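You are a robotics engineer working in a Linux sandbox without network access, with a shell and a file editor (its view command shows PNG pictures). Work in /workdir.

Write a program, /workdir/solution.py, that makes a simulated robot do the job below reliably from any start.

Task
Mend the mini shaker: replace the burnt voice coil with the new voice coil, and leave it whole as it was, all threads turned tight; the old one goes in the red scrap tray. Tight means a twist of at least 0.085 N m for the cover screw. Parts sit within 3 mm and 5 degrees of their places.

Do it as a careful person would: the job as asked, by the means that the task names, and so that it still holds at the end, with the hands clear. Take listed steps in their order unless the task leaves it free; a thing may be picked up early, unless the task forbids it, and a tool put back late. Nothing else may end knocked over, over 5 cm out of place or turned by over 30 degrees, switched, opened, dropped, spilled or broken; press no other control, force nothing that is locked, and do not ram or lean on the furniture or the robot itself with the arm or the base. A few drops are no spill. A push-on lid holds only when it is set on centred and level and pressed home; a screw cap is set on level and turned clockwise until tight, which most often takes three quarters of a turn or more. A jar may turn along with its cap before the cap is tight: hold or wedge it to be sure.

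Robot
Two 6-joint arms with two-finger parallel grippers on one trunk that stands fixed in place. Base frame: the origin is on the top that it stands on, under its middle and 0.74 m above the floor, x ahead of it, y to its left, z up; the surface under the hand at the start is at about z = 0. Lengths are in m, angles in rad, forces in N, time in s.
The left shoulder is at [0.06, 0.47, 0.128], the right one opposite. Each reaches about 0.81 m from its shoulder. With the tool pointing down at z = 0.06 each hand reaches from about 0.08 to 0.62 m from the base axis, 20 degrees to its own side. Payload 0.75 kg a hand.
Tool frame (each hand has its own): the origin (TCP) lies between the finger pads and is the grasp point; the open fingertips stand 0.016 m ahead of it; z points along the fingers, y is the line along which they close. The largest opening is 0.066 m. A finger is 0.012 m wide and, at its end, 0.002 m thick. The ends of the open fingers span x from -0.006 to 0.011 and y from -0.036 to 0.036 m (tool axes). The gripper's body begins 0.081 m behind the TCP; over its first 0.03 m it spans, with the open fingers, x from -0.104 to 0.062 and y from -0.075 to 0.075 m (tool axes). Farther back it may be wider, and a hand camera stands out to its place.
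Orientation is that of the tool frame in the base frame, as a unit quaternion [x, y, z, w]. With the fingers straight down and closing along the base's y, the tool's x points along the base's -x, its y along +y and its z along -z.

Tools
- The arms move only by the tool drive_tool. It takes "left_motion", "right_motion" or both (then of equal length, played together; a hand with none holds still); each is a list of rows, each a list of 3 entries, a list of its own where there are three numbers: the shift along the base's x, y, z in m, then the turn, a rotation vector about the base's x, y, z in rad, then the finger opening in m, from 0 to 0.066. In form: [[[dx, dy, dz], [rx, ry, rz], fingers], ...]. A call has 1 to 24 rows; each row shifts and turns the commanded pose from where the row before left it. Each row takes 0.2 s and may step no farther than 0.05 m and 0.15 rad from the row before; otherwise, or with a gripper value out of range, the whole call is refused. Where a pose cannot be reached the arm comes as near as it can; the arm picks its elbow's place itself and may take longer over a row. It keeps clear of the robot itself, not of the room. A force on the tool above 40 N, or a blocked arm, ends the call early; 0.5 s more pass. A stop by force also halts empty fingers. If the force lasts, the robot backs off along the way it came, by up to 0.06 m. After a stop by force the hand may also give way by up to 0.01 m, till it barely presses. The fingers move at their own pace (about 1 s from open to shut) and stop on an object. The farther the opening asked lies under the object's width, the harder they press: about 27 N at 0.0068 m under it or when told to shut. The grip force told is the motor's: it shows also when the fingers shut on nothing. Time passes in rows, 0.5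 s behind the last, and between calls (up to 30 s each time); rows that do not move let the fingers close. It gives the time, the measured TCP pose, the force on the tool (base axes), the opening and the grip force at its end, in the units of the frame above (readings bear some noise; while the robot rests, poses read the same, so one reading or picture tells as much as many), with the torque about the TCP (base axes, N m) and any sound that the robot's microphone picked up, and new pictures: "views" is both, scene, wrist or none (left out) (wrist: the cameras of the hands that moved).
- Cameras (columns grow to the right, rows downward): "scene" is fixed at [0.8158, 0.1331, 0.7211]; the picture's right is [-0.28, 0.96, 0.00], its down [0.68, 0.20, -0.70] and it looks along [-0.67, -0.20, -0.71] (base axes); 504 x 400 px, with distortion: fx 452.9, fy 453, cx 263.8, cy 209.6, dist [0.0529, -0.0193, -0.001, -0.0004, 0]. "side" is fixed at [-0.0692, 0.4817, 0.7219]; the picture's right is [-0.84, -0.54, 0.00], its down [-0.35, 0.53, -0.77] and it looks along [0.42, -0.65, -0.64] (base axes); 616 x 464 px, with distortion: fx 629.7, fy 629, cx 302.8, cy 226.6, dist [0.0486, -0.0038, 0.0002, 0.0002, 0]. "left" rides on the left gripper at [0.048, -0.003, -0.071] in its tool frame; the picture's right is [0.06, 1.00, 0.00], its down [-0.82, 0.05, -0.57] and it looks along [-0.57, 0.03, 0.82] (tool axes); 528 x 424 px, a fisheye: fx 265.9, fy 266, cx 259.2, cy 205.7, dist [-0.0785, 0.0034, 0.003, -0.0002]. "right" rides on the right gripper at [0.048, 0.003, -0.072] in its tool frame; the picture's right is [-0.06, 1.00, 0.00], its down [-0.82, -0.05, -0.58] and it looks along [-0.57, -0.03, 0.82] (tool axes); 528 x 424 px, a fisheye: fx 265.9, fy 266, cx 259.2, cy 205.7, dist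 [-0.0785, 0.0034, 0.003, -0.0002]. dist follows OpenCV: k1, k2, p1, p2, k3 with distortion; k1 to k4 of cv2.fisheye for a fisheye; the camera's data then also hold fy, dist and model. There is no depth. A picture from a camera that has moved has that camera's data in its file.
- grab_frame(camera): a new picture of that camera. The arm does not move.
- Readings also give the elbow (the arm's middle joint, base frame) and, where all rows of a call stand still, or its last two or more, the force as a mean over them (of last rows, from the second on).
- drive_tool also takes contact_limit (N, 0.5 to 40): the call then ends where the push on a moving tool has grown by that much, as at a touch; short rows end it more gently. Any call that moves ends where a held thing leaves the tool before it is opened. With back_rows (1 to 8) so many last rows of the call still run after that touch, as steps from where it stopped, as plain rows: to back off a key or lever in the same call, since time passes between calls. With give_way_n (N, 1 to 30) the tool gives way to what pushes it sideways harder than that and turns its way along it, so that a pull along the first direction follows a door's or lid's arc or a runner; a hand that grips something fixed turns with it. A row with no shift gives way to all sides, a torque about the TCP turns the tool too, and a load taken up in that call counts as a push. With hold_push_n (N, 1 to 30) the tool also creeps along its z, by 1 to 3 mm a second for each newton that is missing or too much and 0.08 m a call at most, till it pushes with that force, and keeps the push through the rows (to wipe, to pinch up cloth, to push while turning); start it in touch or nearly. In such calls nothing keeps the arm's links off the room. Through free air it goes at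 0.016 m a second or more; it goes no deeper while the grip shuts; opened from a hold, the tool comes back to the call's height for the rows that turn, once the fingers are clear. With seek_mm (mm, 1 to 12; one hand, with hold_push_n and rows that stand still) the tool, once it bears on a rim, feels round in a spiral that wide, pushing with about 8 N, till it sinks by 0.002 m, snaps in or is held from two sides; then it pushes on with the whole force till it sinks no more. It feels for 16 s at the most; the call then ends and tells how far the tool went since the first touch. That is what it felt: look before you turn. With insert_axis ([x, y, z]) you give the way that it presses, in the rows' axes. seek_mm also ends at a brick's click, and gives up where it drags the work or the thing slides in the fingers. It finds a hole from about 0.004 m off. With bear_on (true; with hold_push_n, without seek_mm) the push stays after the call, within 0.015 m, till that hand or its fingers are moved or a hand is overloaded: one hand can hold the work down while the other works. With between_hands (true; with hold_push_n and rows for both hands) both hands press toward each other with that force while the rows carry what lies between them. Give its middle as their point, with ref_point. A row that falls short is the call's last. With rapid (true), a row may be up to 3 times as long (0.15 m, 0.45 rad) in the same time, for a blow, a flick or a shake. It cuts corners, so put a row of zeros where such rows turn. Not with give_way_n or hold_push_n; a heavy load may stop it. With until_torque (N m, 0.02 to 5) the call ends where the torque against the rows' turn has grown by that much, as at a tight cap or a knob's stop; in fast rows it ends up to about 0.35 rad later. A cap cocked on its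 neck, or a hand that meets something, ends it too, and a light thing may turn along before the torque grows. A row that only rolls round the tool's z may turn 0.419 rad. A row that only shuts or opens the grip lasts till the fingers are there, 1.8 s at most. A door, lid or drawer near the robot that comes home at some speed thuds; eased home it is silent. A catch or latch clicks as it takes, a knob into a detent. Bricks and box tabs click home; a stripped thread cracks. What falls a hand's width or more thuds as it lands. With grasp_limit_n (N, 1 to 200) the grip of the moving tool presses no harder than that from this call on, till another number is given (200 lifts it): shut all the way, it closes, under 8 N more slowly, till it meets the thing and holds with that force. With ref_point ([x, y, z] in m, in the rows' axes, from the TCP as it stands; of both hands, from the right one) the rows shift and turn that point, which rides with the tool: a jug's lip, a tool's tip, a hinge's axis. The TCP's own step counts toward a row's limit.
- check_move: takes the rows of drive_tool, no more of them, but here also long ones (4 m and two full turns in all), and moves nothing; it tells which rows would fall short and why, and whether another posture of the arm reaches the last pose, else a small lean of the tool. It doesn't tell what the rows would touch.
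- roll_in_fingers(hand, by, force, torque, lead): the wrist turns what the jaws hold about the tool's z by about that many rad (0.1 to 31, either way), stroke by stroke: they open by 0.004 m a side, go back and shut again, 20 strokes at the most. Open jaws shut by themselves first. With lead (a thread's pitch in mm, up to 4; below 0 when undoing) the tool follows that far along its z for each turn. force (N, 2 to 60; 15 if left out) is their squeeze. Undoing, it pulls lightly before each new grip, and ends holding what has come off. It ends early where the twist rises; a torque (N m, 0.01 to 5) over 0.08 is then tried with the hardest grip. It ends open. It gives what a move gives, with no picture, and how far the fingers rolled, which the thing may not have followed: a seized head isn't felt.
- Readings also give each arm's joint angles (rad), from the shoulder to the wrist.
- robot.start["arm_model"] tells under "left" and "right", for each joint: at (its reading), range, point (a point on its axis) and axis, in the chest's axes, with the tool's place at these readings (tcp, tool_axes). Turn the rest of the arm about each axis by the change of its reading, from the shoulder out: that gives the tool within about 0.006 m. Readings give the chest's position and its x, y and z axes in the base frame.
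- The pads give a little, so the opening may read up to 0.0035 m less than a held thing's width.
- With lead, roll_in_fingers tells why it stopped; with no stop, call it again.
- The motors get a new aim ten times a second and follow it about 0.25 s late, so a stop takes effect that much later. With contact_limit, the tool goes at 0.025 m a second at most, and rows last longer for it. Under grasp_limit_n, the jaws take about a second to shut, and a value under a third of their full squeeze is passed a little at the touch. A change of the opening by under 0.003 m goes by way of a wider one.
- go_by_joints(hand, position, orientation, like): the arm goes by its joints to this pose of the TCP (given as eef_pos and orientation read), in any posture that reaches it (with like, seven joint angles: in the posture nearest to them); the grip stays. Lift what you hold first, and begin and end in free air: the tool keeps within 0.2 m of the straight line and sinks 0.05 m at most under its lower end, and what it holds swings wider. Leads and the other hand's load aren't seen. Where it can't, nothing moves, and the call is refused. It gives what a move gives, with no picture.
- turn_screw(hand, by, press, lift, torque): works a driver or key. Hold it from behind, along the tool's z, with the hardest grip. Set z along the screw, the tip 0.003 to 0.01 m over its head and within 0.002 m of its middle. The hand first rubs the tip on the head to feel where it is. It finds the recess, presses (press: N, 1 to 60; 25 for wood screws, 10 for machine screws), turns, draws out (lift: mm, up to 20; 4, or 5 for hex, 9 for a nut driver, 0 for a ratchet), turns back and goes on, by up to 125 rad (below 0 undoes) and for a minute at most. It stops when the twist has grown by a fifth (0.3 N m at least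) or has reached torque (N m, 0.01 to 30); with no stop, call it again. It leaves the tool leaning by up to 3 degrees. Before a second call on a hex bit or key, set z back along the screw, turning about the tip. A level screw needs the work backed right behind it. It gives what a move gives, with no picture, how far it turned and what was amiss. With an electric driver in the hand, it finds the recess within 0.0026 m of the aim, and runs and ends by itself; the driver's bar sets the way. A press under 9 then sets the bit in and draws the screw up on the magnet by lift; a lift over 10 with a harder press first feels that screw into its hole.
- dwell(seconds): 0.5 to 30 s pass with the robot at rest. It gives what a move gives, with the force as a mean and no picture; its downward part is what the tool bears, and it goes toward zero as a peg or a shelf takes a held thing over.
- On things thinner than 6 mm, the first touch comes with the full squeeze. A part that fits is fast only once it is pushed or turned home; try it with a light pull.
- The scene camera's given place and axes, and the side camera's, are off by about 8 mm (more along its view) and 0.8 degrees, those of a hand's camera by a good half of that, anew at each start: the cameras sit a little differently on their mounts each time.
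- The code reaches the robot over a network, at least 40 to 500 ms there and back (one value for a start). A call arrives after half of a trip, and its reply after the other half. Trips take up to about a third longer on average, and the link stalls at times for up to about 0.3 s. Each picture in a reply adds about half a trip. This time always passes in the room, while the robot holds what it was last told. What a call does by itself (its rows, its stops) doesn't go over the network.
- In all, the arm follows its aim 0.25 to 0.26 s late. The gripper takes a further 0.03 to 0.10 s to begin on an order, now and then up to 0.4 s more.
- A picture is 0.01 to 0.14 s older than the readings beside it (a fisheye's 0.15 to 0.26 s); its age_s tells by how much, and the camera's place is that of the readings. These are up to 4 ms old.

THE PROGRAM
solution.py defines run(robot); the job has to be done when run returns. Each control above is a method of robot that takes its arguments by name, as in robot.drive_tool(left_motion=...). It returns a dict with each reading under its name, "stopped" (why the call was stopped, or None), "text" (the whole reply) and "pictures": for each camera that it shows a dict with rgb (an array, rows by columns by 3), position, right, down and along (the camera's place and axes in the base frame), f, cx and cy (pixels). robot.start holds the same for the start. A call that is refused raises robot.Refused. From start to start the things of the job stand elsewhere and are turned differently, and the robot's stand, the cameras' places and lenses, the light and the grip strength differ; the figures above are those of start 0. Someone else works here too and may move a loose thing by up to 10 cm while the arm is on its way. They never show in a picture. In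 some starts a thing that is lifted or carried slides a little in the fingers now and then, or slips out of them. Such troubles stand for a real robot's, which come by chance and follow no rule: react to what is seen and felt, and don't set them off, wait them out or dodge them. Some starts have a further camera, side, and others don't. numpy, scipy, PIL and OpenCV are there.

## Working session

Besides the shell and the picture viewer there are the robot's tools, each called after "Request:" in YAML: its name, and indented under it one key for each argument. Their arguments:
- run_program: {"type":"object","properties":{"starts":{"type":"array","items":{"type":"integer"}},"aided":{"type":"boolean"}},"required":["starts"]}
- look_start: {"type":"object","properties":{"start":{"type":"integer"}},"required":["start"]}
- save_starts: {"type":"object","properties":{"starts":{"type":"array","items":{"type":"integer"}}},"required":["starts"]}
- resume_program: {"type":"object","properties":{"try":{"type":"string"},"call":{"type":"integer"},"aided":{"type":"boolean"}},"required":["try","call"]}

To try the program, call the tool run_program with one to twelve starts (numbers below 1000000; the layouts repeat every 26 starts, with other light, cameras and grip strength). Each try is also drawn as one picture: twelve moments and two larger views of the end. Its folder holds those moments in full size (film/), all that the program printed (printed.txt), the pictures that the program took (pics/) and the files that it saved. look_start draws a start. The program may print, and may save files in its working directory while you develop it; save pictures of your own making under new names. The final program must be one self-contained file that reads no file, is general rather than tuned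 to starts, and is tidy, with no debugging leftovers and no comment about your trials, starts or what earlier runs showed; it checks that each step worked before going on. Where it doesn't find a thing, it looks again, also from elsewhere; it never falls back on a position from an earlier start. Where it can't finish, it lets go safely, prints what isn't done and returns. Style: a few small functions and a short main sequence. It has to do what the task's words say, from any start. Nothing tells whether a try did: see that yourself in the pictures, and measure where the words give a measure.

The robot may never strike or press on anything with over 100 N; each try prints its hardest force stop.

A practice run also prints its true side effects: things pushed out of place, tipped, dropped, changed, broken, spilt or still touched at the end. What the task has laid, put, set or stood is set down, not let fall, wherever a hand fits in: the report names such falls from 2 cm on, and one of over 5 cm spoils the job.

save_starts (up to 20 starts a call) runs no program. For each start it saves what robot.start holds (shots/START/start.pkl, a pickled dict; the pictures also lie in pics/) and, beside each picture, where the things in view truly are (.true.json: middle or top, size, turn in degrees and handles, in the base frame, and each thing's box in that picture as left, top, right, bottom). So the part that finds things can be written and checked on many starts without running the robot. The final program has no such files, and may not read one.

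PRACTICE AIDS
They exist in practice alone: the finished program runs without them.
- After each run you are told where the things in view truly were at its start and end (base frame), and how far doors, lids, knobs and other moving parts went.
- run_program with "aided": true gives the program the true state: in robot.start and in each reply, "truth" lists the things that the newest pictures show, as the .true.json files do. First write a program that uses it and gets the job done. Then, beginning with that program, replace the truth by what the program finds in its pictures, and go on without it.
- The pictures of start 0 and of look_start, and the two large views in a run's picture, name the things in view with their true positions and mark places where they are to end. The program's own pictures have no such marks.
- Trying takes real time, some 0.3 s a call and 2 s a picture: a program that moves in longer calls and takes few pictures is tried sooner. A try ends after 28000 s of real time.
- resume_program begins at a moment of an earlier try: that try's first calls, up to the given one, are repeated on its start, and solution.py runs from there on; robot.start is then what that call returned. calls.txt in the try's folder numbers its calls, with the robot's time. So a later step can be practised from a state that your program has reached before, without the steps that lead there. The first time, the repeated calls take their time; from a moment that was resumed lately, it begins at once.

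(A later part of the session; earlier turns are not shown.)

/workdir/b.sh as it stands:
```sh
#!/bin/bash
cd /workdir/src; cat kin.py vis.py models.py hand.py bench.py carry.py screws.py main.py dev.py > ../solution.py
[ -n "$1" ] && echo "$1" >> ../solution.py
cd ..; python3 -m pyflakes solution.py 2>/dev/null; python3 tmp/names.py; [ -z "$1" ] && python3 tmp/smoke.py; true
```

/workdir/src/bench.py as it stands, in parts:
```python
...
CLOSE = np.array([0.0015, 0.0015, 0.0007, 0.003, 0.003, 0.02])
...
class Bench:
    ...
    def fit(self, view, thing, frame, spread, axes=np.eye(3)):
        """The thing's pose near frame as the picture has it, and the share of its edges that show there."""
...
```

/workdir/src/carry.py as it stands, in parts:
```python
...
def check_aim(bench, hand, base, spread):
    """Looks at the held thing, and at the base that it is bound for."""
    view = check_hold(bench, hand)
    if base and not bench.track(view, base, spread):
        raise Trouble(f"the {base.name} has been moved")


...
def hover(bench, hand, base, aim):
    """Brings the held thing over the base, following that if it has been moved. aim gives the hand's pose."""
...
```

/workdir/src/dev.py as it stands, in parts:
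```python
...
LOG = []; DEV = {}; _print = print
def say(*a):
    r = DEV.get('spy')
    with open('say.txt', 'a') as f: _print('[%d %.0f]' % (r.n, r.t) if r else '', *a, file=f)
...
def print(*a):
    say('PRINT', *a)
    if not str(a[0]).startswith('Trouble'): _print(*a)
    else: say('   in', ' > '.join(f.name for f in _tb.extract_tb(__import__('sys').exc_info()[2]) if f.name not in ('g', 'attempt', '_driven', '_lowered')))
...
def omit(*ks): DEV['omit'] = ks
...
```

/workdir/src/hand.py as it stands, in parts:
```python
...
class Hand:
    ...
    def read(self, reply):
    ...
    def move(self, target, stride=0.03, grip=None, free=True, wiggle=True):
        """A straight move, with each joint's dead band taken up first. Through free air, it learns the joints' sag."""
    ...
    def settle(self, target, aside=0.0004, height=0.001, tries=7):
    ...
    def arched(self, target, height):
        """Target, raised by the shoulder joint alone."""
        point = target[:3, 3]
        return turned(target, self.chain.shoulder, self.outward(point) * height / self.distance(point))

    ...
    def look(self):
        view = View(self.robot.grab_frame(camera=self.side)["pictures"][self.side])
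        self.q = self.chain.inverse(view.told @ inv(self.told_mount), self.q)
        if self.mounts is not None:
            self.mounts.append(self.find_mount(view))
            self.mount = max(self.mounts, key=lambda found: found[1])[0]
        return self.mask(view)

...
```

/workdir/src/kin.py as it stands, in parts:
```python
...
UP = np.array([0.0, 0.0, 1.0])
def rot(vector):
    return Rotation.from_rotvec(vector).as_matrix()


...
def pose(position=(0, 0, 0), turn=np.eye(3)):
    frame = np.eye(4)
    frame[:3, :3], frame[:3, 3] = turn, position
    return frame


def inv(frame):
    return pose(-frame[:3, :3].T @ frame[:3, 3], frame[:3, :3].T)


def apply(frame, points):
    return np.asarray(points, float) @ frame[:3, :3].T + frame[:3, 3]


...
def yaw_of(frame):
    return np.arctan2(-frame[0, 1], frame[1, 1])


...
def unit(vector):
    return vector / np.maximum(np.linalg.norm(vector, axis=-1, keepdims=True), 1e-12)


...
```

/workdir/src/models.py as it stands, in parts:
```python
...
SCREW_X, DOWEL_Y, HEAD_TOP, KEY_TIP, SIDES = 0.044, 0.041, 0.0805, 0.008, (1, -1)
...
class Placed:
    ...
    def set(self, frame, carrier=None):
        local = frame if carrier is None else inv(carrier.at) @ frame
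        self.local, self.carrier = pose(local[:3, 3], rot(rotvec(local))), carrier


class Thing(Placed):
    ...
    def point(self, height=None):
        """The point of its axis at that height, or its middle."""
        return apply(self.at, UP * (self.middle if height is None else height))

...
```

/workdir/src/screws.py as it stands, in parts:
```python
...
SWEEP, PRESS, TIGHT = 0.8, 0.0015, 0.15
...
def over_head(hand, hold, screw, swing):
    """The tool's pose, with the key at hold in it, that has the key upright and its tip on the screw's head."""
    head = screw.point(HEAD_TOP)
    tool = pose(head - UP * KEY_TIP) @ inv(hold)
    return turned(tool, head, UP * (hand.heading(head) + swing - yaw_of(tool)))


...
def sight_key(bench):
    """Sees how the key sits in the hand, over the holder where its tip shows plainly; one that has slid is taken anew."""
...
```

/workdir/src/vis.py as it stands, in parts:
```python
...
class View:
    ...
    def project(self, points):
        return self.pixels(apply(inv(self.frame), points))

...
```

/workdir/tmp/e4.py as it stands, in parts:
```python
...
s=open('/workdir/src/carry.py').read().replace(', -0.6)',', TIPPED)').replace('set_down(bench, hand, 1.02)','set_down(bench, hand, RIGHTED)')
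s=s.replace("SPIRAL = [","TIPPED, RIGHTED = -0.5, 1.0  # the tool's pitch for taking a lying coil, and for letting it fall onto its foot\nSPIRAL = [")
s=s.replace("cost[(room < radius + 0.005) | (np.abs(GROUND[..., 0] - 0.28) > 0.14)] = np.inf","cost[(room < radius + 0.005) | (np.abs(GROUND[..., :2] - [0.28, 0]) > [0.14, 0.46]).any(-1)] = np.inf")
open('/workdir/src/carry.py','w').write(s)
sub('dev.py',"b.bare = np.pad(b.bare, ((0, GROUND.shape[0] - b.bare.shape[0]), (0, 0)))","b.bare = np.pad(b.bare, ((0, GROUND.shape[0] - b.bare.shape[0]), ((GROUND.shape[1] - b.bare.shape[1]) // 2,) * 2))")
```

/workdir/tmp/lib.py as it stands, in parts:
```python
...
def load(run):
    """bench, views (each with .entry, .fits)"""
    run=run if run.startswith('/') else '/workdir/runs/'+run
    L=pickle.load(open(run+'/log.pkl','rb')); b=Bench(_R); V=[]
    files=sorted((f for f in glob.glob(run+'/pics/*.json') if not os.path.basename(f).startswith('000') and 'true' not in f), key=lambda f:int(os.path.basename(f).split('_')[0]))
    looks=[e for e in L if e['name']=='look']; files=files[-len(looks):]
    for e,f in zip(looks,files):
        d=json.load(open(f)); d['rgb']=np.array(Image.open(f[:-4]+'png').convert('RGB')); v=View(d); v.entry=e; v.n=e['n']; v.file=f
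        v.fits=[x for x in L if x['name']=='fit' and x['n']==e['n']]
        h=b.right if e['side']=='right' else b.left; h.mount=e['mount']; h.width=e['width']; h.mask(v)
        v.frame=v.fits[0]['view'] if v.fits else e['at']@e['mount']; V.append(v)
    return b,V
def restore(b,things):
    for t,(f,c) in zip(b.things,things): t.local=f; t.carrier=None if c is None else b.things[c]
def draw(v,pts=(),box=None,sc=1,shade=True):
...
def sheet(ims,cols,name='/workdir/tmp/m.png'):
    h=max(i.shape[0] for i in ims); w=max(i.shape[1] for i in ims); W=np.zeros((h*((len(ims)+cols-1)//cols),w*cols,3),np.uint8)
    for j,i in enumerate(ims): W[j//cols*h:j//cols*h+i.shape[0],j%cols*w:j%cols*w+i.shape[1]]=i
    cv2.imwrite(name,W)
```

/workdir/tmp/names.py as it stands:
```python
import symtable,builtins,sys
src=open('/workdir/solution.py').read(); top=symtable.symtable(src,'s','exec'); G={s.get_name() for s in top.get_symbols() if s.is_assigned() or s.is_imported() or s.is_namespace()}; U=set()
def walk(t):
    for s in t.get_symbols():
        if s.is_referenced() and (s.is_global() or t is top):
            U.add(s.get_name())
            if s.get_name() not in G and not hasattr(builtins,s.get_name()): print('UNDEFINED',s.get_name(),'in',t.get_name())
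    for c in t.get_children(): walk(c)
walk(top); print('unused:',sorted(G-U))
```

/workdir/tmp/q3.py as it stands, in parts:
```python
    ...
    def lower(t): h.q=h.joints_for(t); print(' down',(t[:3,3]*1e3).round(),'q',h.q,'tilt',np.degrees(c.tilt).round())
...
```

```bash
cd /workdir && for s in 60 47 62 56; do echo == $s; grep -A2 SWING runs/042_start$s/say.txt | grep -v "^--\|  tw " | cut -c1-130 | head -12; done; grep "fit hex key" runs/042_start60/say.txt | cut -c1-140 | sed -n 4,14p
```

```text
== 60
[105 191] SWING [-0.8  0. ] from [-0.2  0.3  2.9] to [-0.4  0.2 -0.5] 
    z  -0.4 -0.0 0.3 -0.4 -0.1 0.1 0.0 0.1 -0.2 -0.0 -0.6 -0.6 -0.6 -0.1 -0.0 -0.5 -0.2 -0.1 -0.9 -0.4 -0.5
[151 267] SWING [-0.8  0. ] from [-0.1  0.1  2.1] to [-0.4 -0.   0.1] 
    z  0.6 0.7 0.7 0.7 0.8 0.7 0.9 0.5 0.6 0.8 0.7 0.6 0.4 0.4 0.6 0.5 0.5 0.5 0.4 0.1 0.1
[217 380] SWING [-0.8  0. ] from [0.9 1.2 1.7] to [ 0.5  1.8 -0.2] 
    z  -0.1 0.3 0.2 -0.6 -0.3 -0.4 0.3 0.2 0.6 -0.3 -0.5 -0.9 -0.1 -0.2 0.0 -0.2 -0.8 -0.2 -0.1 -0.3 -0.2
[265 458] SWING [-0.8  0. ] from [-0.6  0.4  2.6] to [-1.   0.2 -0.3] 
    z  -0.0 0.2 0.3 0.5 0.2 0.3 0.2 0.1 -0.0 -0.1 -0.0 0.0 0.1 0.2 -0.1 0.7 -0.0 -0.2 -0.2 -0.2 -0.3
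[379 636] SWING [-0.8  0. ] from [-0.3  1.4  2.3] to [-0.8  2.2  0.1] 
    z  0.3 -0.3 0.9 0.4 0.6 1.1 1.3 0.4 0.9 0.4 0.1 0.8 0.4 0.2 0.2 0.1 0.3 0.1 -0.1 -0.1 0.1
[425 714] SWING [-0.8  0. ] from [-0.5 -1.5  2.7] to [-0.1 -1.  -0.6] 
    z  0.1 0.3 0.2 0.2 0.3 0.2 1.2 0.1 0.1 -0.1 0.1 -0.1 -0.2 -0.2 -0.3 -0.2 -0.3 -0.3 -0.3 -0.4 -0.6
== 47
[107 199] SWING [-0.8  0. ] from [-0.1  0.2  2.8] to [-0.2  0.3 -1.3] 
    z  1.6 1.7 1.6 1.2 1.9 1.8 1.6 2.6 1.9 1.7 0.6 0.3 -0.9 -1.1 -0.0 -0.9 -0.8 -0.5 -1.1 -1.1 -1.3
[152 275] SWING [-0.8  0. ] from [-0.6 -0.5  2.3] to [ 0.4 -0.3  0.9] 
    z  2.3 2.2 2.1 2.2 2.1 2.0 1.9 1.7 1.6 1.8 1.6 1.4 1.3 1.1 1.0 1.0 1.0 0.8 0.8 0.8 0.9
[197 351] SWING [-0.8  0. ] from [-0.2 -1.   1.4] to [-0.3  0.2 -0.4] 
    z  1.4 1.5 1.5 1.5 1.5 1.2 1.1 1.2 0.9 0.7 0.6 0.4 0.2 -0.3 -0.0 0.1 0.1 -0.1 -0.2 0.0 -0.4
[243 429] SWING [-0.8  0. ] from [0.9 0.8 1.5] to [ 1.6  0.3 -1.7] 
    z  1.4 1.5 1.6 1.5 1.4 1.4 0.6 0.8 1.1 0.9 0.8 0.8 0.0 0.5 0.3 0.3 -0.0 0.1 -1.0 -1.2 -1.7
[288 506] SWING [-0.8  0. ] from [-1.  -0.5  1.5] to [-1.6  0.  -0.2] 
    z  1.4 1.7 1.6 1.5 1.4 1.5 1.4 1.0 0.5 0.7 0.4 0.0 0.3 0.3 0.4 -0.0 -0.2 -0.5 -0.4 -0.0 -0.2
[333 582] SWING [-0.8  0. ] from [ 0.7 -0.5  1.5] to [ 0.6 -0.5 -0.8] 
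    z  1.6 1.4 1.3 1.1 1.2 1.1 1.2 1.0 0.7 0.7 0.5 -0.0 -0.4 -0.3 -0.8 -0.3 -0.1 -0.1 -0.6 -1.1 -0.8
== 62
[105 194] SWING [-0.8  0. ] from [ 0.4 -0.3  2.5] to [-0.2  0.3  0.6] 
    z  0.6 0.3 -0.0 0.1 1.1 0.6 0.8 0.2 0.1 0.1 0.1 0.3 0.5 1.1 1.1 1.0 1.0 0.4 0.5 0.3 0.6
[153 277] SWING [-0.8  0. ] from [-0.7  0.1  1.8] to [-0.5  0.6  0.6] 
    z  0.1 0.1 0.0 0.2 0.5 1.1 0.7 0.9 1.0 1.1 1.2 1.2 0.8 1.5 1.5 0.9 1.4 0.8 1.0 1.2 0.6
[198 356] SWING [-0.8  0. ] from [ 0.2 -1.2  1.3] to [-0.6 -0.5  1.3] 
    z  0.9 0.8 0.8 1.4 1.4 1.2 1.3 1.5 1.5 1.3 1.4 1.3 1.5 1.4 1.5 1.3 1.5 1.6 1.3 1.2 1.3
[245 437] SWING [-0.8  0. ] from [0.2 1.1 2.5] to [ 0.2  0.8 -0.1] 
    z  -0.3 -0.3 -0.3 -0.3 -0.3 -0.1 -0.1 -0.1 -0.2 -0.1 -0.1 1.0 -0.0 0.0 0.6 0.6 0.3 0.5 -0.1 0.4 -0.1
[290 516] SWING [-0.8  0. ] from [-1.6 -0.1  2.2] to [-0.4 -0.4  1.2] 
    z  0.8 1.0 1.2 1.0 1.1 1.1 1.2 1.2 0.7 1.4 1.1 1.1 1.3 1.3 1.3 1.3 1.4 1.3 1.4 1.4 1.2
[336 596] SWING [-0.8  0. ] from [ 0.5 -1.1  2.4] to [0.2 0.3 0.6] 
    z  0.4 0.6 0.6 0.7 0.7 0.7 0.8 1.0 1.1 1.0 1.0 0.9 1.0 1.0 1.1 0.8 0.8 0.9 0.8 0.9 0.6
== 56
[104 214] SWING [-0.8  0. ] from [-0.4  0.3  2.1] to [-0.4  0.6 -1.5] 
    z  0.1 -0.4 -0.3 -0.3 0.2 -0.4 -0.1 0.3 0.4 -0.4 -0.0 -1.0 -1.1 -1.1 -1.2 -1.0 -1.0 -1.1 -1.2 -1.4 -1.5
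[150 304] SWING [-0.8  0. ] from [ 0.1 -0.7  1.8] to [-0.3  0.3 -2.9] 
    z  0.9 0.9 0.9 0.1 0.0 -0.1 -0.0 0.2 -0.3 -0.5 -2.2 -2.1 -2.2 -2.0 -2.1 -2.3 -2.2 -2.4 -2.4 -2.7 -2.9
[198 398] SWING [-0.8  0. ] from [ 0.6 -0.3  2.2] to [ 0.3  0.4 -1.2] 
    z  0.4 0.3 0.4 0.4 0.4 0.2 0.0 0.0 0.2 0.0 0.0 -0.1 -0.4 -0.4 -0.4 -0.3 -0.4 -0.5 -0.5 -0.8 -1.2
[247 494] SWING [-0.8  0. ] from [0.4 0.6 2.8] to [ 0.6  0.7 -3.8] 
    z  0.6 0.6 0.0 -0.5 -0.4 -0.3 0.2 -0.2 0.2 0.2 -0.3 -0.2 0.3 0.3 -1.2 -1.4 -3.1 -3.8 -3.8 -4.0 -3.8
[353 688] SWING [-0.8  0. ] from [ 1.2 -0.7  2.8] to [ 0.6 -0.6 -0.9] 
    z  0.3 0.2 0.5 0.9 0.3 0.1 0.2 0.3 0.6 0.3 -0.1 -0.1 -0.1 -0.1 -0.3 -0.4 -0.4 -0.5 -0.8 -0.8 -0.9
[390 762] SWING [-0.08  1.  ] from [-0.3  1.1  1.3] to [ 1.4  0.5 -3.6] 
    z  -1.2 -3.2 -3.4 -3.3 -3.2 -3.4 -3.4 -3.5 -3.3 -3.6 -3.5 -3.6
[56 109]   fit hex key 1.00 at [ 336.9 -389.6   55.5] yaw 174 tilt 0.2 moved [ 1.4  3.  -2.5  0.4 -0.2 -0.1]
[58 114]   fit hex key 0.77 at [ 337.4 -389.9   55.8] yaw 173 tilt 0.3 moved [ 0.4 -0.3  0.4 -0.1 -0.3 -0.2]
[65 124]   fit hex key 0.74 at [ 336.9 -391.   105.4] yaw 173 tilt 0.1 moved [ 0.6  0.1 -0.9  0.3 -0.1 -0.2]
[69 131]   fit hex key 0.85 at [295.2 -48.1 145.6] yaw -165 tilt 0.6 moved [ 0.7  0.  -0.3 -0.  -0.5  0.2]
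[81 152]   fit hex key 0.48 at [296.3 -48.4 134. ] yaw -74 tilt 1.0 moved [ 0.4 -0.6  1.1  0.6 -0.2  0.1]
[111 201]   fit hex key 0.74 at [ 335.3 -388.7  104.7] yaw 173 tilt 1.1 moved [ 0.1 -0.1 -0.2 -0.2  0.4 -0.4]
[115 207]   fit hex key 0.88 at [293.8 -50.6 140.2] yaw -166 tilt 0.8 moved [ 0.1  0.1 -0.7  0.1  0.4 -0. ]
[127 228]   fit hex key 0.46 at [296.5 -49.4 133.8] yaw -74 tilt 0.3 moved [ 0.4 -1.   1.5  0.6 -0.2  0.1]
[157 277]   fit hex key 0.73 at [ 336.5 -388.9  105.2] yaw 172 tilt 1.0 moved [ 0.5 -0.1 -1.   0.   0.5 -0.3]
[161 283]   fit hex key 0.80 at [296.  -45.  146.5] yaw -166 tilt 0.7 moved [ 0.2  0.3 -2.7  0.4 -0.2  0.3]
[173 305]   fit hex key 0.45 at [294.8 -47.5 131.1] yaw -74 tilt 0.8 moved [ 0.1 -0.3  0.7  0.6  0.2  0.2]
```

```bash
cd /workdir && cat > tmp/k3.py <<'E'
exec(open('/workdir/tmp/lib.py').read())
ims=[]
for run in sys.argv[1:]:
    b,V=load(run); V=[v for v in V if abs(v.entry['width']-.015)<.003 and any(f['thing']==6 for f in v.fits)][:6]
    hold=None
    for k,v in enumerate(V):
        f=[f for f in v.fits if f['thing']==6][-1]
        restore(b,f['things']); t=b.key; t.set(f['after'],None); cam=inv(v.frame)
        loc=inv(v.entry['at'])@t.at
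        print(run,v.n,'tip',(apply(loc,UP*KEY_TIP)*1e3).round(1),'pinch',(apply(loc,UP*.1005)*1e3).round(1),'tilt %.1f'%np.degrees(t.tilt),'%.2f'%f['share'])
        if k%3==0: hold=loc
        if k%3==1: continue
        t.set(v.entry['at']@hold)
        if v.fits[-1]['thing']==0: b.shaker.set(v.fits[-1]['after'])
        ang=np.linspace(0,2*np.pi,16)[:,None]; ring=lambda fr,r,z: v.project(apply(fr,np.c_[r*np.cos(ang),r*np.sin(ang),z+0*ang]))
        c=np.round(v.project(t.point(KEY_TIP))); v.rgb=v.rgb.clip(0,1)**.6
        ims.append(draw(v,[(ring(t.at,.0027,KEY_TIP),(0,255,255))]+[(ring(s.at,.0048,HEAD_TOP),(255,255,0)) for s in b.screws]+[(ring(s.at,.0048,.075),(255,0,255)) for s in b.screws],np.r_[c-[18,24],c+[18,18]],9))
sheet(ims,4)
E
python3 tmp/k3.py 042_start60 042_start47 042_start62 042_start56
```

```text
042_start60 65 tip [50.7  0.4 88.9] pinch [ 2.8 -0.1  9.8] tilt 0.1 0.74
042_start60 69 tip [49.9  0.1 89.7] pinch [ 2.7 -0.1 10.2] tilt 0.6 0.85
042_start60 81 tip [49.6 -0.4 88.7] pinch [ 3.  -0.1  8.8] tilt 1.0 0.48
042_start60 111 tip [49.9 -0.7 88.7] pinch [2.8 0.1 9.2] tilt 1.1 0.74
042_start60 115 tip [50.5 -0.5 89.3] pinch [ 2.8 -0.  10. ] tilt 0.8 0.88
042_start60 127 tip [50.2 -0.8 87.7] pinch [3.3 0.1 8. ] tilt 0.3 0.46
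042_start47 68 tip [49.9  0.3 87.7] pinch [ 2.  -0.   8.6] tilt 0.3 0.75
042_start47 72 tip [49.   0.4 88.4] pinch [ 1.8 -0.1  8.8] tilt 0.5 0.74
042_start47 84 tip [46.8 -0.3 88.2] pinch [1.6 0.4 7.5] tilt 1.8 0.79
042_start47 113 tip [46.3 -0.3 88.7] pinch [1.7 0.3 7.6] tilt 1.0 0.85
042_start47 117 tip [48.3  0.  88.6] pinch [ 1.9 -0.   8.6] tilt 1.4 0.77
042_start47 129 tip [49.3 -0.3 87.5] pinch [2.2 0.1 7.9] tilt 1.7 0.79
042_start62 63 tip [50.1  0.7 86.8] pinch [ 2.4 -0.3  7.6] tilt 1.0 0.68
042_start62 67 tip [50.2  0.6 87.4] pinch [ 2.5 -0.1  8.2] tilt 0.1 0.82
042_start62 79 tip [50.1  0.  87.3] pinch [ 2.5 -0.1  8. ] tilt 0.4 0.88
042_start62 111 tip [49.2 -0.5 90.3] pinch [ 4.1 -0.1  9.5] tilt 2.2 0.75
042_start62 115 tip [49.7 -0.2 91.4] pinch [ 4.2 -0.1 10.8] tilt 0.8 0.75
042_start62 127 tip [49.7 -0.4 91.3] pinch [ 4.2 -0.1 10.7] tilt 0.5 0.97
042_start56 65 tip [51.5 -0.3 87.8] pinch [2.9 0.1 9.1] tilt 0.9 0.75
042_start56 69 tip [51.4 -0.4 88. ] pinch [ 2.9 -0.   9.3] tilt 0.2 0.99
042_start56 81 tip [51.4 -0.5 87.9] pinch [ 3.  -0.   9.1] tilt 0.2 0.86
042_start56 110 tip [50.8 -0.5 87.9] pinch [ 3.1 -0.   8.7] tilt 0.5 0.77
042_start56 114 tip [51.  -0.7 88.5] pinch [ 3.1 -0.   9.3] tilt 0.5 0.98
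042_start56 126 tip [51.2 -0.7 88. ] pinch [ 3.2 -0.   8.9] tilt 0.5 0.86
```

View /workdir/tmp/m.png

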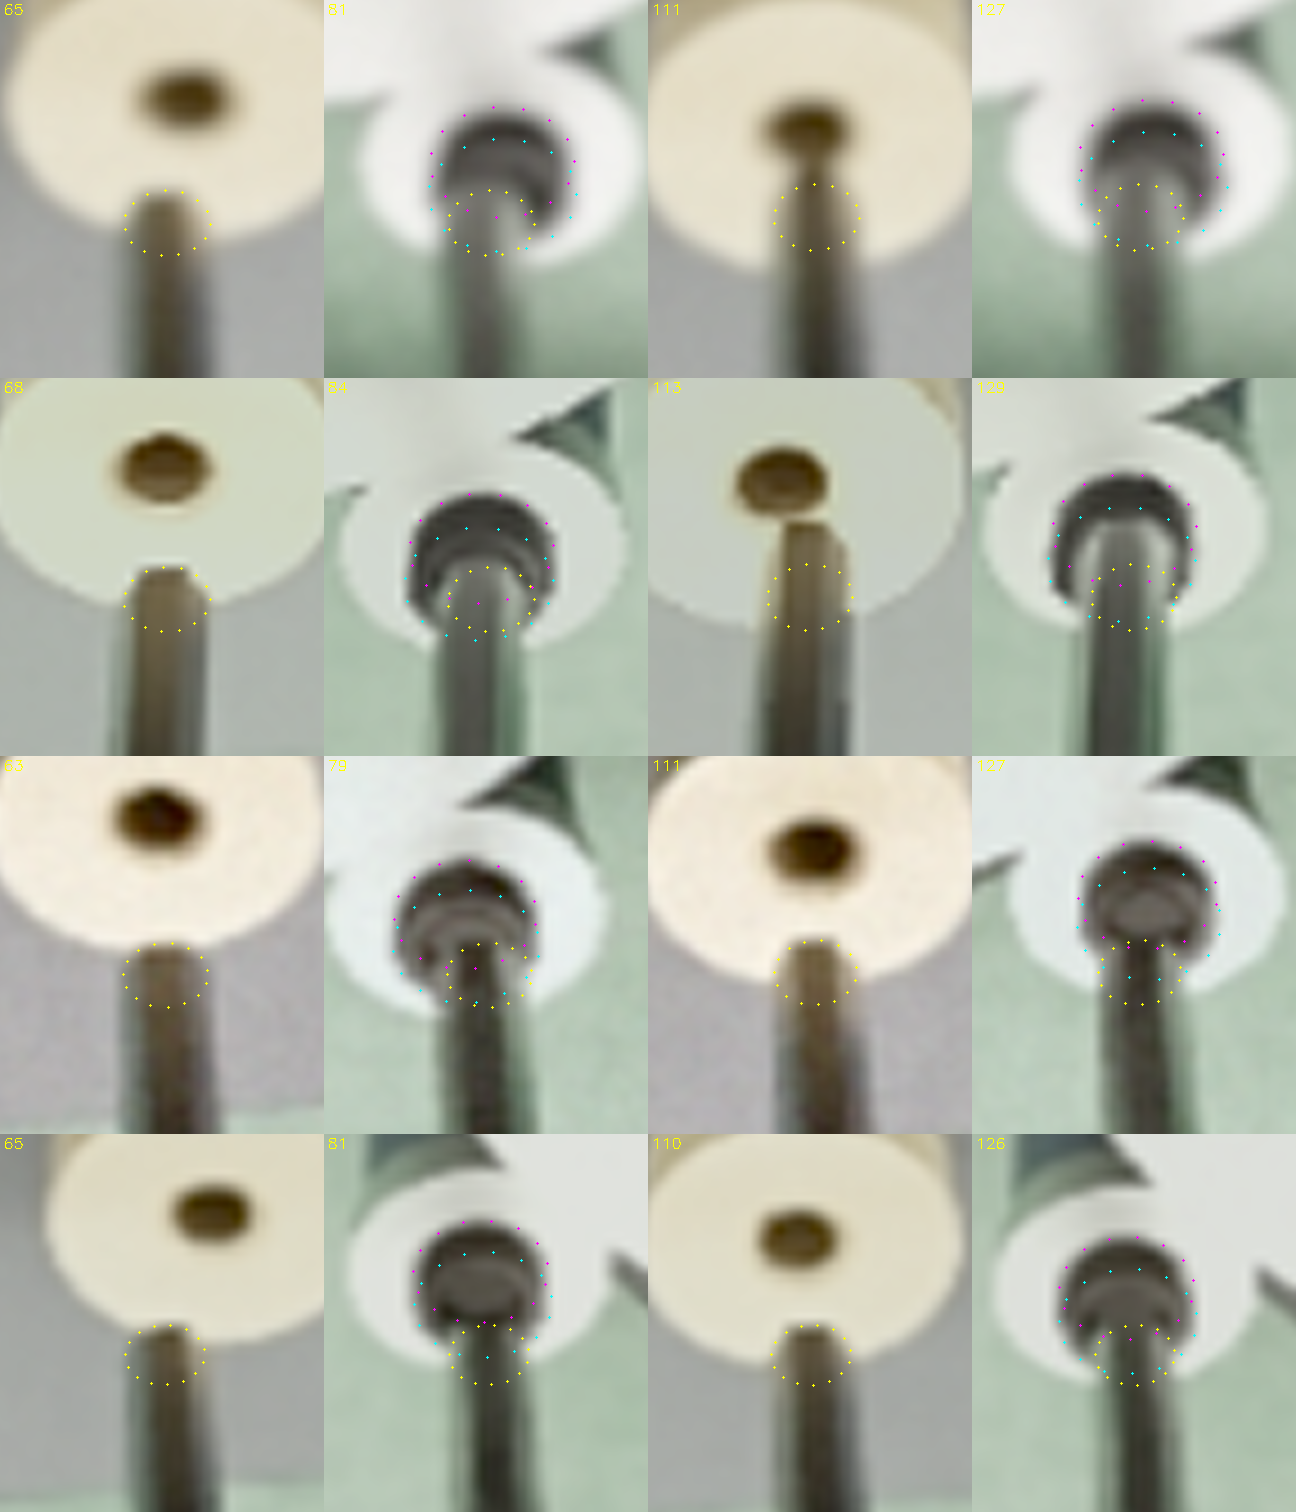

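```bash
cd /workdir && cat > tmp/x_peck.py <<'E'
def tighten(bench, screw):
    aim = lambda swing, offset: pose(offset) @ over_head(hand, hold, screw, swing)
    miss = lambda: apply(hand.at @ hold, UP * KEY_TIP) - screw.point(HEAD_TOP)
    hand, hold = sight_key(bench)
    hover(bench, hand, bench.shaker, lambda: aim(-SWEEP, 0.02 * UP))
    for swing in np.linspace(-SWEEP, SWEEP, 6):
        hand.move(aim(swing, 0.006 * UP))
    check_aim(bench, hand, bench.shaker, CLOSE)
    R = rot(UP * yaw_of(hand.at)); out = []
    inward = unit((bench.shaker.point() - screw.point()) * [1, 1, 0])
    spots = [inward * 0.014 - 0.0055 * UP] + [R @ [x, y, 0] for x, y in 0.0008 * np.array([(0, 0), (1, 0), (1, 1), (0, 1), (-1, 1), (-1, 0), (-1, -1), (0, -1), (1, -1), (2, 0), (0, 2), (-2, 0), (0, -2), (2, 1), (-2, 1), (-2, -1), (2, -1), (0, 0)])]
    for k, spot in enumerate(spots):
        if k < 2: hand.move(aim(SWEEP, spot * [1, 1, 0] + 0.006 * UP))
        hand.settle(hand.arched(aim(SWEEP, spot), 0.004), 0.0004, 0.001)
        a = miss()
        if k < 2: v = hand.look(); bench.fit(v, bench.shaker, bench.shaker.at, CLOSE)
        hand.lower(aim(SWEEP, spot), 0.002)
        b = miss()
        v = hand.look(); bench.fit(v, bench.shaker, bench.shaker.at, CLOSE)
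        LOG.append(dict(name='peck', n=v.n, hold=hold, miss=b, R=R, screw=bench.things.index(screw)))
        say('PECK', (R.T @ spot * 1e3).round(1), (R.T @ a * 1e3).round(1), (R.T @ b * 1e3).round(1))
        hand.move(aim(SWEEP, spot + 0.005 * UP), 0.004, free=False)
    hand.move(aim(SWEEP, 0.02 * UP))
    sight_key(bench)
omit(*range(2, 12), 13)
E
./b.sh "$(cat tmp/x_peck.py)"
```

```text
unused: ['DOWEL_Y', 'last', 'resume', 'truth']
```

Request:
run_program:
  starts: [60,47,62,56]

```text
start 60: the program ran to its end; ended at 418 s after 301 calls; force stops 0; side effects: none; picture: runs/043_start60/film.png
truly, at the start (base frame, m): mini shaker body middle [0.33, -0.09, 0.038], turned -58.0 degrees; new voice coil middle [0.356, -0.283, 0.039], turned 172.0 degrees; flexure ring middle [0.33, -0.09, 0.072], turned -58.0 degrees; shaker cover middle [0.33, -0.09, 0.079], turned -58.0 degrees; cover screw middle [0.307, -0.053, 0.07], turned -58.0 degrees; cover screw middle [0.354, -0.127, 0.07], turned -58.0 degrees; burnt voice coil middle [0.33, -0.09, 0.074], turned -58.0 degrees; red scrap tray top [0.258, 0.074, 0.004], turned -177.0 degrees; t-handle hex key middle [0.343, -0.394, 0.059], turned -6.0 degrees; red scrap tray middle [0.258, 0.074, 0.015], turned -177.0 degrees; spares board middle [0.328, -0.352, 0.02], turned -96.0 degrees; shaker leaflet middle [0.548, -0.024, 0.133], turned -92.0 degrees; orange t-shirt middle [0.571, -0.377, 0.03], its own corners (two of the hem, then the upper outer ends) [[0.539, -0.388, 0.009], [0.564, -0.395, 0.001], [0.629, -0.463, 0.001], [0.544, -0.277, 0.002]], the middle of its top edge [0.614, -0.36, 0.002], 22% lying open; red lead middle [0.412, -0.521, 0.003]; yellow lead middle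 [0.412, -0.544, 0.003]; red shop towel middle [0.57, 0.356, 0.023], its own corners [[0.642, 0.344, 0.011], [0.627, 0.274, 0.001], [0.598, 0.299, 0.02], [0.526, 0.455, 0.001]], 21% lying open
truly, at the end (base frame, m): mini shaker body middle [0.33, -0.09, 0.038], turned -58.0 degrees; new voice coil middle [0.355, -0.286, 0.039], turned 169.0 degrees; shaker cover middle [0.33, -0.09, 0.079], turned -58.0 degrees; cover screw middle [0.307, -0.053, 0.07], turned -57.0 degrees; cover screw middle [0.354, -0.127, 0.07], turned -58.0 degrees; burnt voice coil middle [0.33, -0.09, 0.074], turned -58.0 degrees; red scrap tray top [0.258, 0.074, 0.004], turned -177.0 degrees; t-handle hex key middle [0.335, -0.396, 0.059], turned -5.0 degrees; blue shop towel middle [0.3, 0.488, 0.016], its own corners [[0.311, 0.526, 0.001], [0.379, 0.483, 0.019], [0.353, 0.503, 0.019], [0.179, 0.534, 0.001]], 29% lying open; spares board middle [0.322, -0.354, 0.02], turned -100.0 degrees; red plug middle [0.169, -0.522, 0.007], turned 90.0 degrees; yellow plug middle [0.169, -0.546, 0.007], turned 90.0 degrees; green plug middle [0.169, -0.57, 0.007], turned 90.0 degrees; blue plug middle [0.169, -0.59, 0.007], turned -90.0 degrees; white plug middle [0.169, -0.618, 0.007], turned 90.0 degrees; red lead middle [0.412, -0.521, 0.003]
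The shaker is mended.

start 47: the program ran to its end; ended at 428 s after 296 calls; force stops 0; side effects: none; picture: runs/043_start47/film.png
truly, at the start (base frame, m): mini shaker body middle [0.41, -0.047, 0.038], turned -62.0 degrees; new voice coil middle [0.291, -0.385, 0.039], turned 82.0 degrees; shaker cover middle [0.41, -0.047, 0.079], turned -62.0 degrees; cover screw middle [0.389, -0.008, 0.07], turned -62.0 degrees; cover screw middle [0.43, -0.086, 0.07], turned -62.0 degrees; burnt voice coil middle [0.41, -0.047, 0.074], turned -62.0 degrees; red scrap tray top [0.341, 0.181, 0.004], turned -102.0 degrees; red scrap tray middle [0.341, 0.181, 0.015], turned -102.0 degrees; t-handle hex key middle [0.35, -0.443, 0.059], turned -7.0 degrees; spares board middle [0.335, -0.401, 0.02], turned -97.0 degrees; shaker leaflet middle [0.626, -0.038, 0.133], turned -92.0 degrees; blue shop towel middle [0.35, 0.438, 0.016], its own corners [[0.361, 0.476, 0.001], [0.429, 0.432, 0.019], [0.403, 0.453, 0.019], [0.229, 0.484, 0.001]], 29% lying open; red shop towel middle [0.62, 0.306, 0.023], its own corners [[0.692, 0.294, 0.011], [0.677, 0.224, 0.001], [0.648, 0.249, 0.02], [0.576, 0.405, 0.001]], 21% lying open
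truly, at the end (base frame, m): mini shaker body middle [0.41, -0.047, 0.038], turned -62.0 degrees; new voice coil middle [0.291, -0.385, 0.039], turned 82.0 degrees; shaker cover middle [0.41, -0.047, 0.079], turned -62.0 degrees; cover screw middle [0.389, -0.008, 0.07], turned -62.0 degrees; cover screw middle [0.43, -0.086, 0.07], turned -62.0 degrees; burnt voice coil middle [0.41, -0.047, 0.074], turned -62.0 degrees; red scrap tray top [0.341, 0.181, 0.004], turned -102.0 degrees; t-handle hex key middle [0.349, -0.444, 0.059], turned -6.0 degrees; spares board middle [0.334, -0.401, 0.02], turned -97.0 degrees; blue shop towel middle [0.35, 0.438, 0.016], its own corners [[0.361, 0.476, 0.001], [0.429, 0.432, 0.019], [0.403, 0.453, 0.019], [0.229, 0.484, 0.001]], 29% lying open; red plug middle [0.219, -0.572, 0.007], turned 90.0 degrees; yellow plug middle [0.219, -0.596, 0.007], turned 90.0 degrees; green plug middle [0.219, -0.62, 0.007], turned 90.0 degrees; blue plug middle [0.219, -0.64, 0.007], turned -90.0 degrees; red scrap tray middle [0.341, 0.181, 0.015], turned -102.0 degrees; white plug middle [0.219, -0.668, 0.007], turned 90.0 degrees
The shaker is mended.

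start 62: the program ran to its end; ended at 405 s after 284 calls; force stops 0; side effects: none; picture: runs/043_start62/film.png
truly, at the start (base frame, m): mini shaker body middle [0.29, -0.147, 0.038], turned -44.0 degrees; new voice coil middle [0.378, -0.305, 0.039], turned 71.0 degrees; flexure ring middle [0.29, -0.147, 0.072], turned -44.0 degrees; shaker cover middle [0.29, -0.147, 0.079], turned -44.0 degrees; cover screw middle [0.259, -0.117, 0.07], turned -44.0 degrees; cover screw middle [0.322, -0.178, 0.07], turned -44.0 degrees; burnt voice coil middle [0.29, -0.147, 0.074], turned -44.0 degrees; red scrap tray top [0.307, 0.179, 0.004], turned -107.0 degrees; t-handle hex key middle [0.369, -0.377, 0.059], turned 16.0 degrees; spares board middle [0.338, -0.344, 0.02], turned -74.0 degrees; red scrap tray middle [0.307, 0.179, 0.015], turned -107.0 degrees; shaker leaflet middle [0.56, -0.061, 0.133], turned -89.0 degrees; orange t-shirt middle [0.571, -0.427, 0.03], its own corners (two of the hem, then the upper outer ends) [[0.539, -0.438, 0.009], [0.564, -0.445, 0.001], [0.629, -0.513, 0.001], [0.544, -0.327, 0.002]], the middle of its top edge [0.614, -0.41, 0.002], 22% lying open; red lead middle [0.412, -0.571, 0.003]; yellow lead middle [0.412, -0.594, 0.003]; green lead middle [0.412, -0.618, 0.003]
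truly, at the end (base frame, m): mini shaker body middle [0.29, -0.147, 0.038], turned -44.0 degrees; new voice coil middle [0.377, -0.305, 0.039], turned 70.0 degrees; shaker cover middle [0.29, -0.147, 0.079], turned -44.0 degrees; cover screw middle [0.259, -0.117, 0.07], turned -44.0 degrees; cover screw middle [0.322, -0.178, 0.07], turned -44.0 degrees; burnt voice coil middle [0.29, -0.147, 0.074], turned -44.0 degrees; red scrap tray top [0.307, 0.179, 0.004], turned -107.0 degrees; t-handle hex key middle [0.367, -0.379, 0.059], turned 17.0 degrees; blue shop towel middle [0.3, 0.438, 0.016], its own corners [[0.311, 0.476, 0.001], [0.379, 0.433, 0.019], [0.353, 0.453, 0.019], [0.179, 0.484, 0.001]], 29% lying open; spares board middle [0.337, -0.344, 0.02], turned -74.0 degrees; red plug middle [0.169, -0.572, 0.007], turned 90.0 degrees; yellow plug middle [0.169, -0.596, 0.007], turned 90.0 degrees; green plug middle [0.169, -0.62, 0.007], turned 90.0 degrees; red scrap tray middle [0.307, 0.179, 0.015], turned -107.0 degrees; blue plug middle [0.169, -0.64, 0.007], turned -90.0 degrees; white plug middle [0.169, -0.668, 0.007], turned 90.0 degrees
The shaker is mended.

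start 56: the program ran to its end; ended at 467 s after 289 calls; force stops 0; side effects: none; picture: runs/043_start56/film.png
truly, at the start (base frame, m): mini shaker body middle [0.286, -0.109, 0.038], turned -123.0 degrees; new voice coil middle [0.375, -0.261, 0.031], turned -23.0 degrees; flexure ring middle [0.286, -0.109, 0.072], turned -123.0 degrees; shaker cover middle [0.286, -0.109, 0.079], turned -123.0 degrees; cover screw middle [0.31, -0.072, 0.07], turned -123.0 degrees; cover screw middle [0.262, -0.146, 0.07], turned -123.0 degrees; burnt voice coil middle [0.286, -0.109, 0.074], turned -123.0 degrees; red scrap tray top [0.365, 0.165, 0.004], turned -121.0 degrees; red scrap tray middle [0.365, 0.165, 0.015], turned -121.0 degrees; shaker leaflet middle [0.587, -0.033, 0.133], turned -82.0 degrees; t-handle hex key middle [0.376, -0.424, 0.059], turned 14.0 degrees; spares board middle [0.347, -0.39, 0.02], turned -76.0 degrees; red shop towel middle [0.62, 0.306, 0.023], its own corners [[0.692, 0.294, 0.011], [0.677, 0.224, 0.001], [0.648, 0.249, 0.02], [0.576, 0.405, 0.001]], 21% lying open; blue shop towel middle [0.35, 0.438, 0.016], its own corners [[0.361, 0.476, 0.001], [0.429, 0.432, 0.019], [0.403, 0.453, 0.019], [0.229, 0.484, 0.001]], 29% lying open
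truly, at the end (base frame, m): mini shaker body middle [0.286, -0.109, 0.038], turned -123.0 degrees; new voice coil middle [0.375, -0.261, 0.031], turned -23.0 degrees; shaker cover middle [0.286, -0.109, 0.079], turned -123.0 degrees; cover screw middle [0.31, -0.072, 0.07], turned -123.0 degrees; cover screw middle [0.262, -0.146, 0.07], turned -123.0 degrees; burnt voice coil middle [0.286, -0.109, 0.074], turned -123.0 degrees; red scrap tray top [0.365, 0.165, 0.004], turned -121.0 degrees; t-handle hex key middle [0.376, -0.424, 0.059], turned 14.0 degrees; blue shop towel middle [0.35, 0.438, 0.016], its own corners [[0.361, 0.476, 0.001], [0.429, 0.432, 0.019], [0.403, 0.453, 0.019], [0.229, 0.484, 0.001]], 29% lying open; spares board middle [0.347, -0.39, 0.02], turned -76.0 degrees; red plug middle [0.219, -0.572, 0.007], turned 90.0 degrees; yellow plug middle [0.219, -0.596, 0.007], turned 90.0 degrees; green plug middle [0.219, -0.62, 0.007], turned 90.0 degrees; blue plug middle [0.219, -0.64, 0.007], turned -90.0 degrees; white plug middle [0.219, -0.668, 0.007], turned 90.0 degrees; red scrap tray middle [0.365, 0.165, 0.015], turned -121.0 degrees
The shaker is mended.
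```

```bash
cd /workdir && cat > tmp/k4.py <<'E'
exec(open('/workdir/tmp/lib.py').read())
ims=[]
for run in sys.argv[1:]:
    b,V=load(run); L=pickle.load(open('runs/'+run+'/log.pkl','rb')); P=[e for e in L if e['name']=='peck']; print(run)
    row=[]
    for k,e in enumerate(P):
        v=[v for v in V if v.n==e['n']][0]; f=v.fits[-1]; restore(b,f['things']); b.shaker.set(f['after'])
        tip=apply(v.entry['at']@e['hold'],UP*KEY_TIP); m=e['R'].T@(tip-b.things[e['screw']].point(HEAD_TOP))*1e3
        row.append('%s|%s'%(str((e['R'].T@e['miss']*1e3).round(1)),str((m-e['R'].T@e['miss']*1e3).round(1))))
        if k in (0,1,10,12):
            ang=np.linspace(0,2*np.pi,16)[:,None]; ring=lambda fr,r,z: v.project(apply(fr,np.c_[r*np.cos(ang),r*np.sin(ang),z+0*ang]))
            c=np.round(v.project(tip)); v.rgb=v.rgb.clip(0,1)**.6
            ims.append(draw(v,[(ring(v.entry['at']@e['hold'],.0027,KEY_TIP),(0,255,255))]+[(ring(s.at,.0048,HEAD_TOP),(255,255,0)) for s in b.screws],np.r_[c-[18,18],c+[18,18]],9))
    for i in range(0,len(row),4): print('  ','  '.join(r.replace('  ',' ') for r in row[i:i+4]))
sheet(ims,4)
E
python3 tmp/k4.py 043_start60 043_start47 043_start62 043_start56
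```

```text
043_start60
   [-12.5 -4.9 -1.1]|[-0.4 0.3 -0. ]  [0.1 0.2 3.3]|[-0.5 0.  0.2]  [ 0.4 -0.  3.6]|[-0.6 0.1 -0. ]  [0.2 0.2 3.6]|[-0.4 -0. -0.1]
   [0.5 0.2 3.4]|[-0.6 -0.1 -0. ]  [-0.9 1.1 3.5]|[-0.5 0. -0. ]  [-0.3 0.3 3.7]|[-0.6 -0.1 -0.3]  [-0.1 -1.  3.5]|[-0.3 0. -0.1]
   [-0.2 -1.1 3.5]|[-0.4 -0. -0.1]  [ 0.9 -1.  4.5]|[-0.3 0.  0.2]  [ 2.9 -1.5 4.7]|[-0.5 0.2 0.2]  [0.7 2.3 4.6]|[-0.4 -0.2 0.1]
   [-2.  0.8 3.2]|[-0.2 -0.2 0.2]  [ 0.1 -2.  3.3]|[-0.2 0.1 -0. ]  [ 2.8 -0.3 4.8]|[-0.5 0.2 -0.1]  [-2.4 0.  4.7]|[-0.4 -0.2 0. ]
   [0.1 0.2 3.3]|[-0.8 -0.2 0. ]  [ 3.3 -0.5 2.9]|[-0.5 -0.1 0.3]  [2.2 0.9 3.3]|[-0.6 -0.1 -0.2]
043_start47
   [-11.7 -6.4 -3.9]|[-0.5 0.2 -1.6]  [ 0.3 -0.7 1.9]|[-0.5 -0.2 -1.2]  [1.2 0.6 0.4]|[-0.6 -0.3 -1.1]  [0.1 0.4 1.6]|[-0.6 -0. -1.1]
   [0.6 1.1 1. ]|[-0.6 -0.4 -0.9]  [-0.9 1.7 1.9]|[-0.6 -0.3 -1.2]  [-0.6 0.3 1.7]|[-0.4 -0.2 -1.2]  [ 0.7 -1.5 1.5]|[-0.5 -0.3 -1. ]
   [1.3 0.8 0.4]|[-0.5 -0.3 -1.1]  [ 2.7 -4.  6.8]|[-0.7 -0.4 -1.4]  [1.8 0.3 1.1]|[-0.6 -0.1 -1.2]  [1.2 0.1 3.1]|[ 0. -0.5 -1.6]
   [-2.6 -1.4 1.9]|[-0.8 -0.3 -1.3]  [ 1.2 -3.2 2. ]|[-0.8 -0.2 -1.2]  [2.2 0.2 0.6]|[-0.6 -0.1 -1.3]  [-1.6 0.  1.7]|[-0.7 0.1 -1.1]
   [-0.2 -1.5 1.6]|[-0.6 -0. -1. ]  [2.4 0.1 0.4]|[-0.3 -0.1 -1.3]  [-0.1 -0.1 2.2]|[-0.6 -0. -1. ]
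043_start62
   [-11.3 -6.8 -4.6]|[-0.3 0.9 -0.3]  [ 0.9 -0.1 0.1]|[-0.2 0.6 -0.3]  [ 1.8 -1.3 1.4]|[-0.3 0.6 -0.3]  [ 0.9 -0.2 0.1]|[-0.1 0.7 -0.3]
   [0.4 1.3 1.5]|[-0.4 0.4 -0.3]  [ 0.9 -0.2 0.1]|[-0.1 0.8 -0.2]  [-0.5 -1.1 1.6]|[-0.2 0.7 -0.4]  [-0.3 -0.7 1.5]|[-0.4 0.5 -0.3]
   [ 1.4 -2.2 1.2]|[-0.  0.7 -0.1]  [ 1.4 -1.5 1.4]|[ 0.  0.9 -0.3]  [1.2 0.2 0.2]|[-0.1 0.5 -0.4]  [0.8 1.2 1.4]|[-0.2 0.6 -0.2]
   [-1.2 0.7 1.4]|[-0.2 0.9 -0.2]  [ 0.6 -1.5 1.4]|[-0.2 0.8 -0.4]  [2.5 1.8 1.5]|[-0.3 0.3 -0.2]  [-0.8 -0.3 1.5]|[-0.1 0.5 -0.3]
   [-0.7 -1.8 1.4]|[-0.3 0.6 -0.2]  [ 3.1 -1.1 1.2]|[-0.1 0.7 -0.1]  [ 1.4 0.4 -0.1]|[-0.2 0.2 -0. ]
043_start56
   [-8.1 10.5 -5.1]|[-0.5 0.2 -0.6]  [-0. -0.4 0.4]|[-0.4 -0.3 -0.3]  [ 1.6 -0.5 0.3]|[-0.6 -0.3 -0.4]  [-0.  1.5 0.4]|[-0.6 -0.3 -0.3]
   [0.3 0.4 0.6]|[-0.4 -0.2 -0.4]  [-0.8 -0.  0.8]|[-0.5 0.2 -0.7]  [-0.2 -0.2 0.7]|[-0.6 -0.3 -0.5]  [-0.1 -0.3 0.5]|[-0.6 -0.3 -0.2]
   [ 1.9 0.9 -0.7]|[-0.8 -0.2 -0.5]  [ 0.8 -1.8 0.5]|[-0.5 -0.2 -0.3]  [ 1.9 0.4 -1.2]|[-0.3 -0.1 -0.1]  [0.3 0. 0.7]|[-0.4 -0.1 -0.6]
   [-1.9 0.1 0.3]|[-0.2 -0.3 -0.2]  [ 0. -1.9 0.6]|[-0.6 -0.3 -0.5]  [ 2.4 0.5 -1.1]|[-0.6 -0.2 -0.3]  [-2.  1.5 1.1]|[-0.6 -0.2 -0.4]
   [-0.8 -1.4 0.7]|[-0.8 -0.3 -0.6]  [ 2.2 -1.4 0.6]|[-0.6 -0.1 -0.5]  [ 0.4 -0.9 0.6]|[-0.6 -0.2 -0.5]
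```

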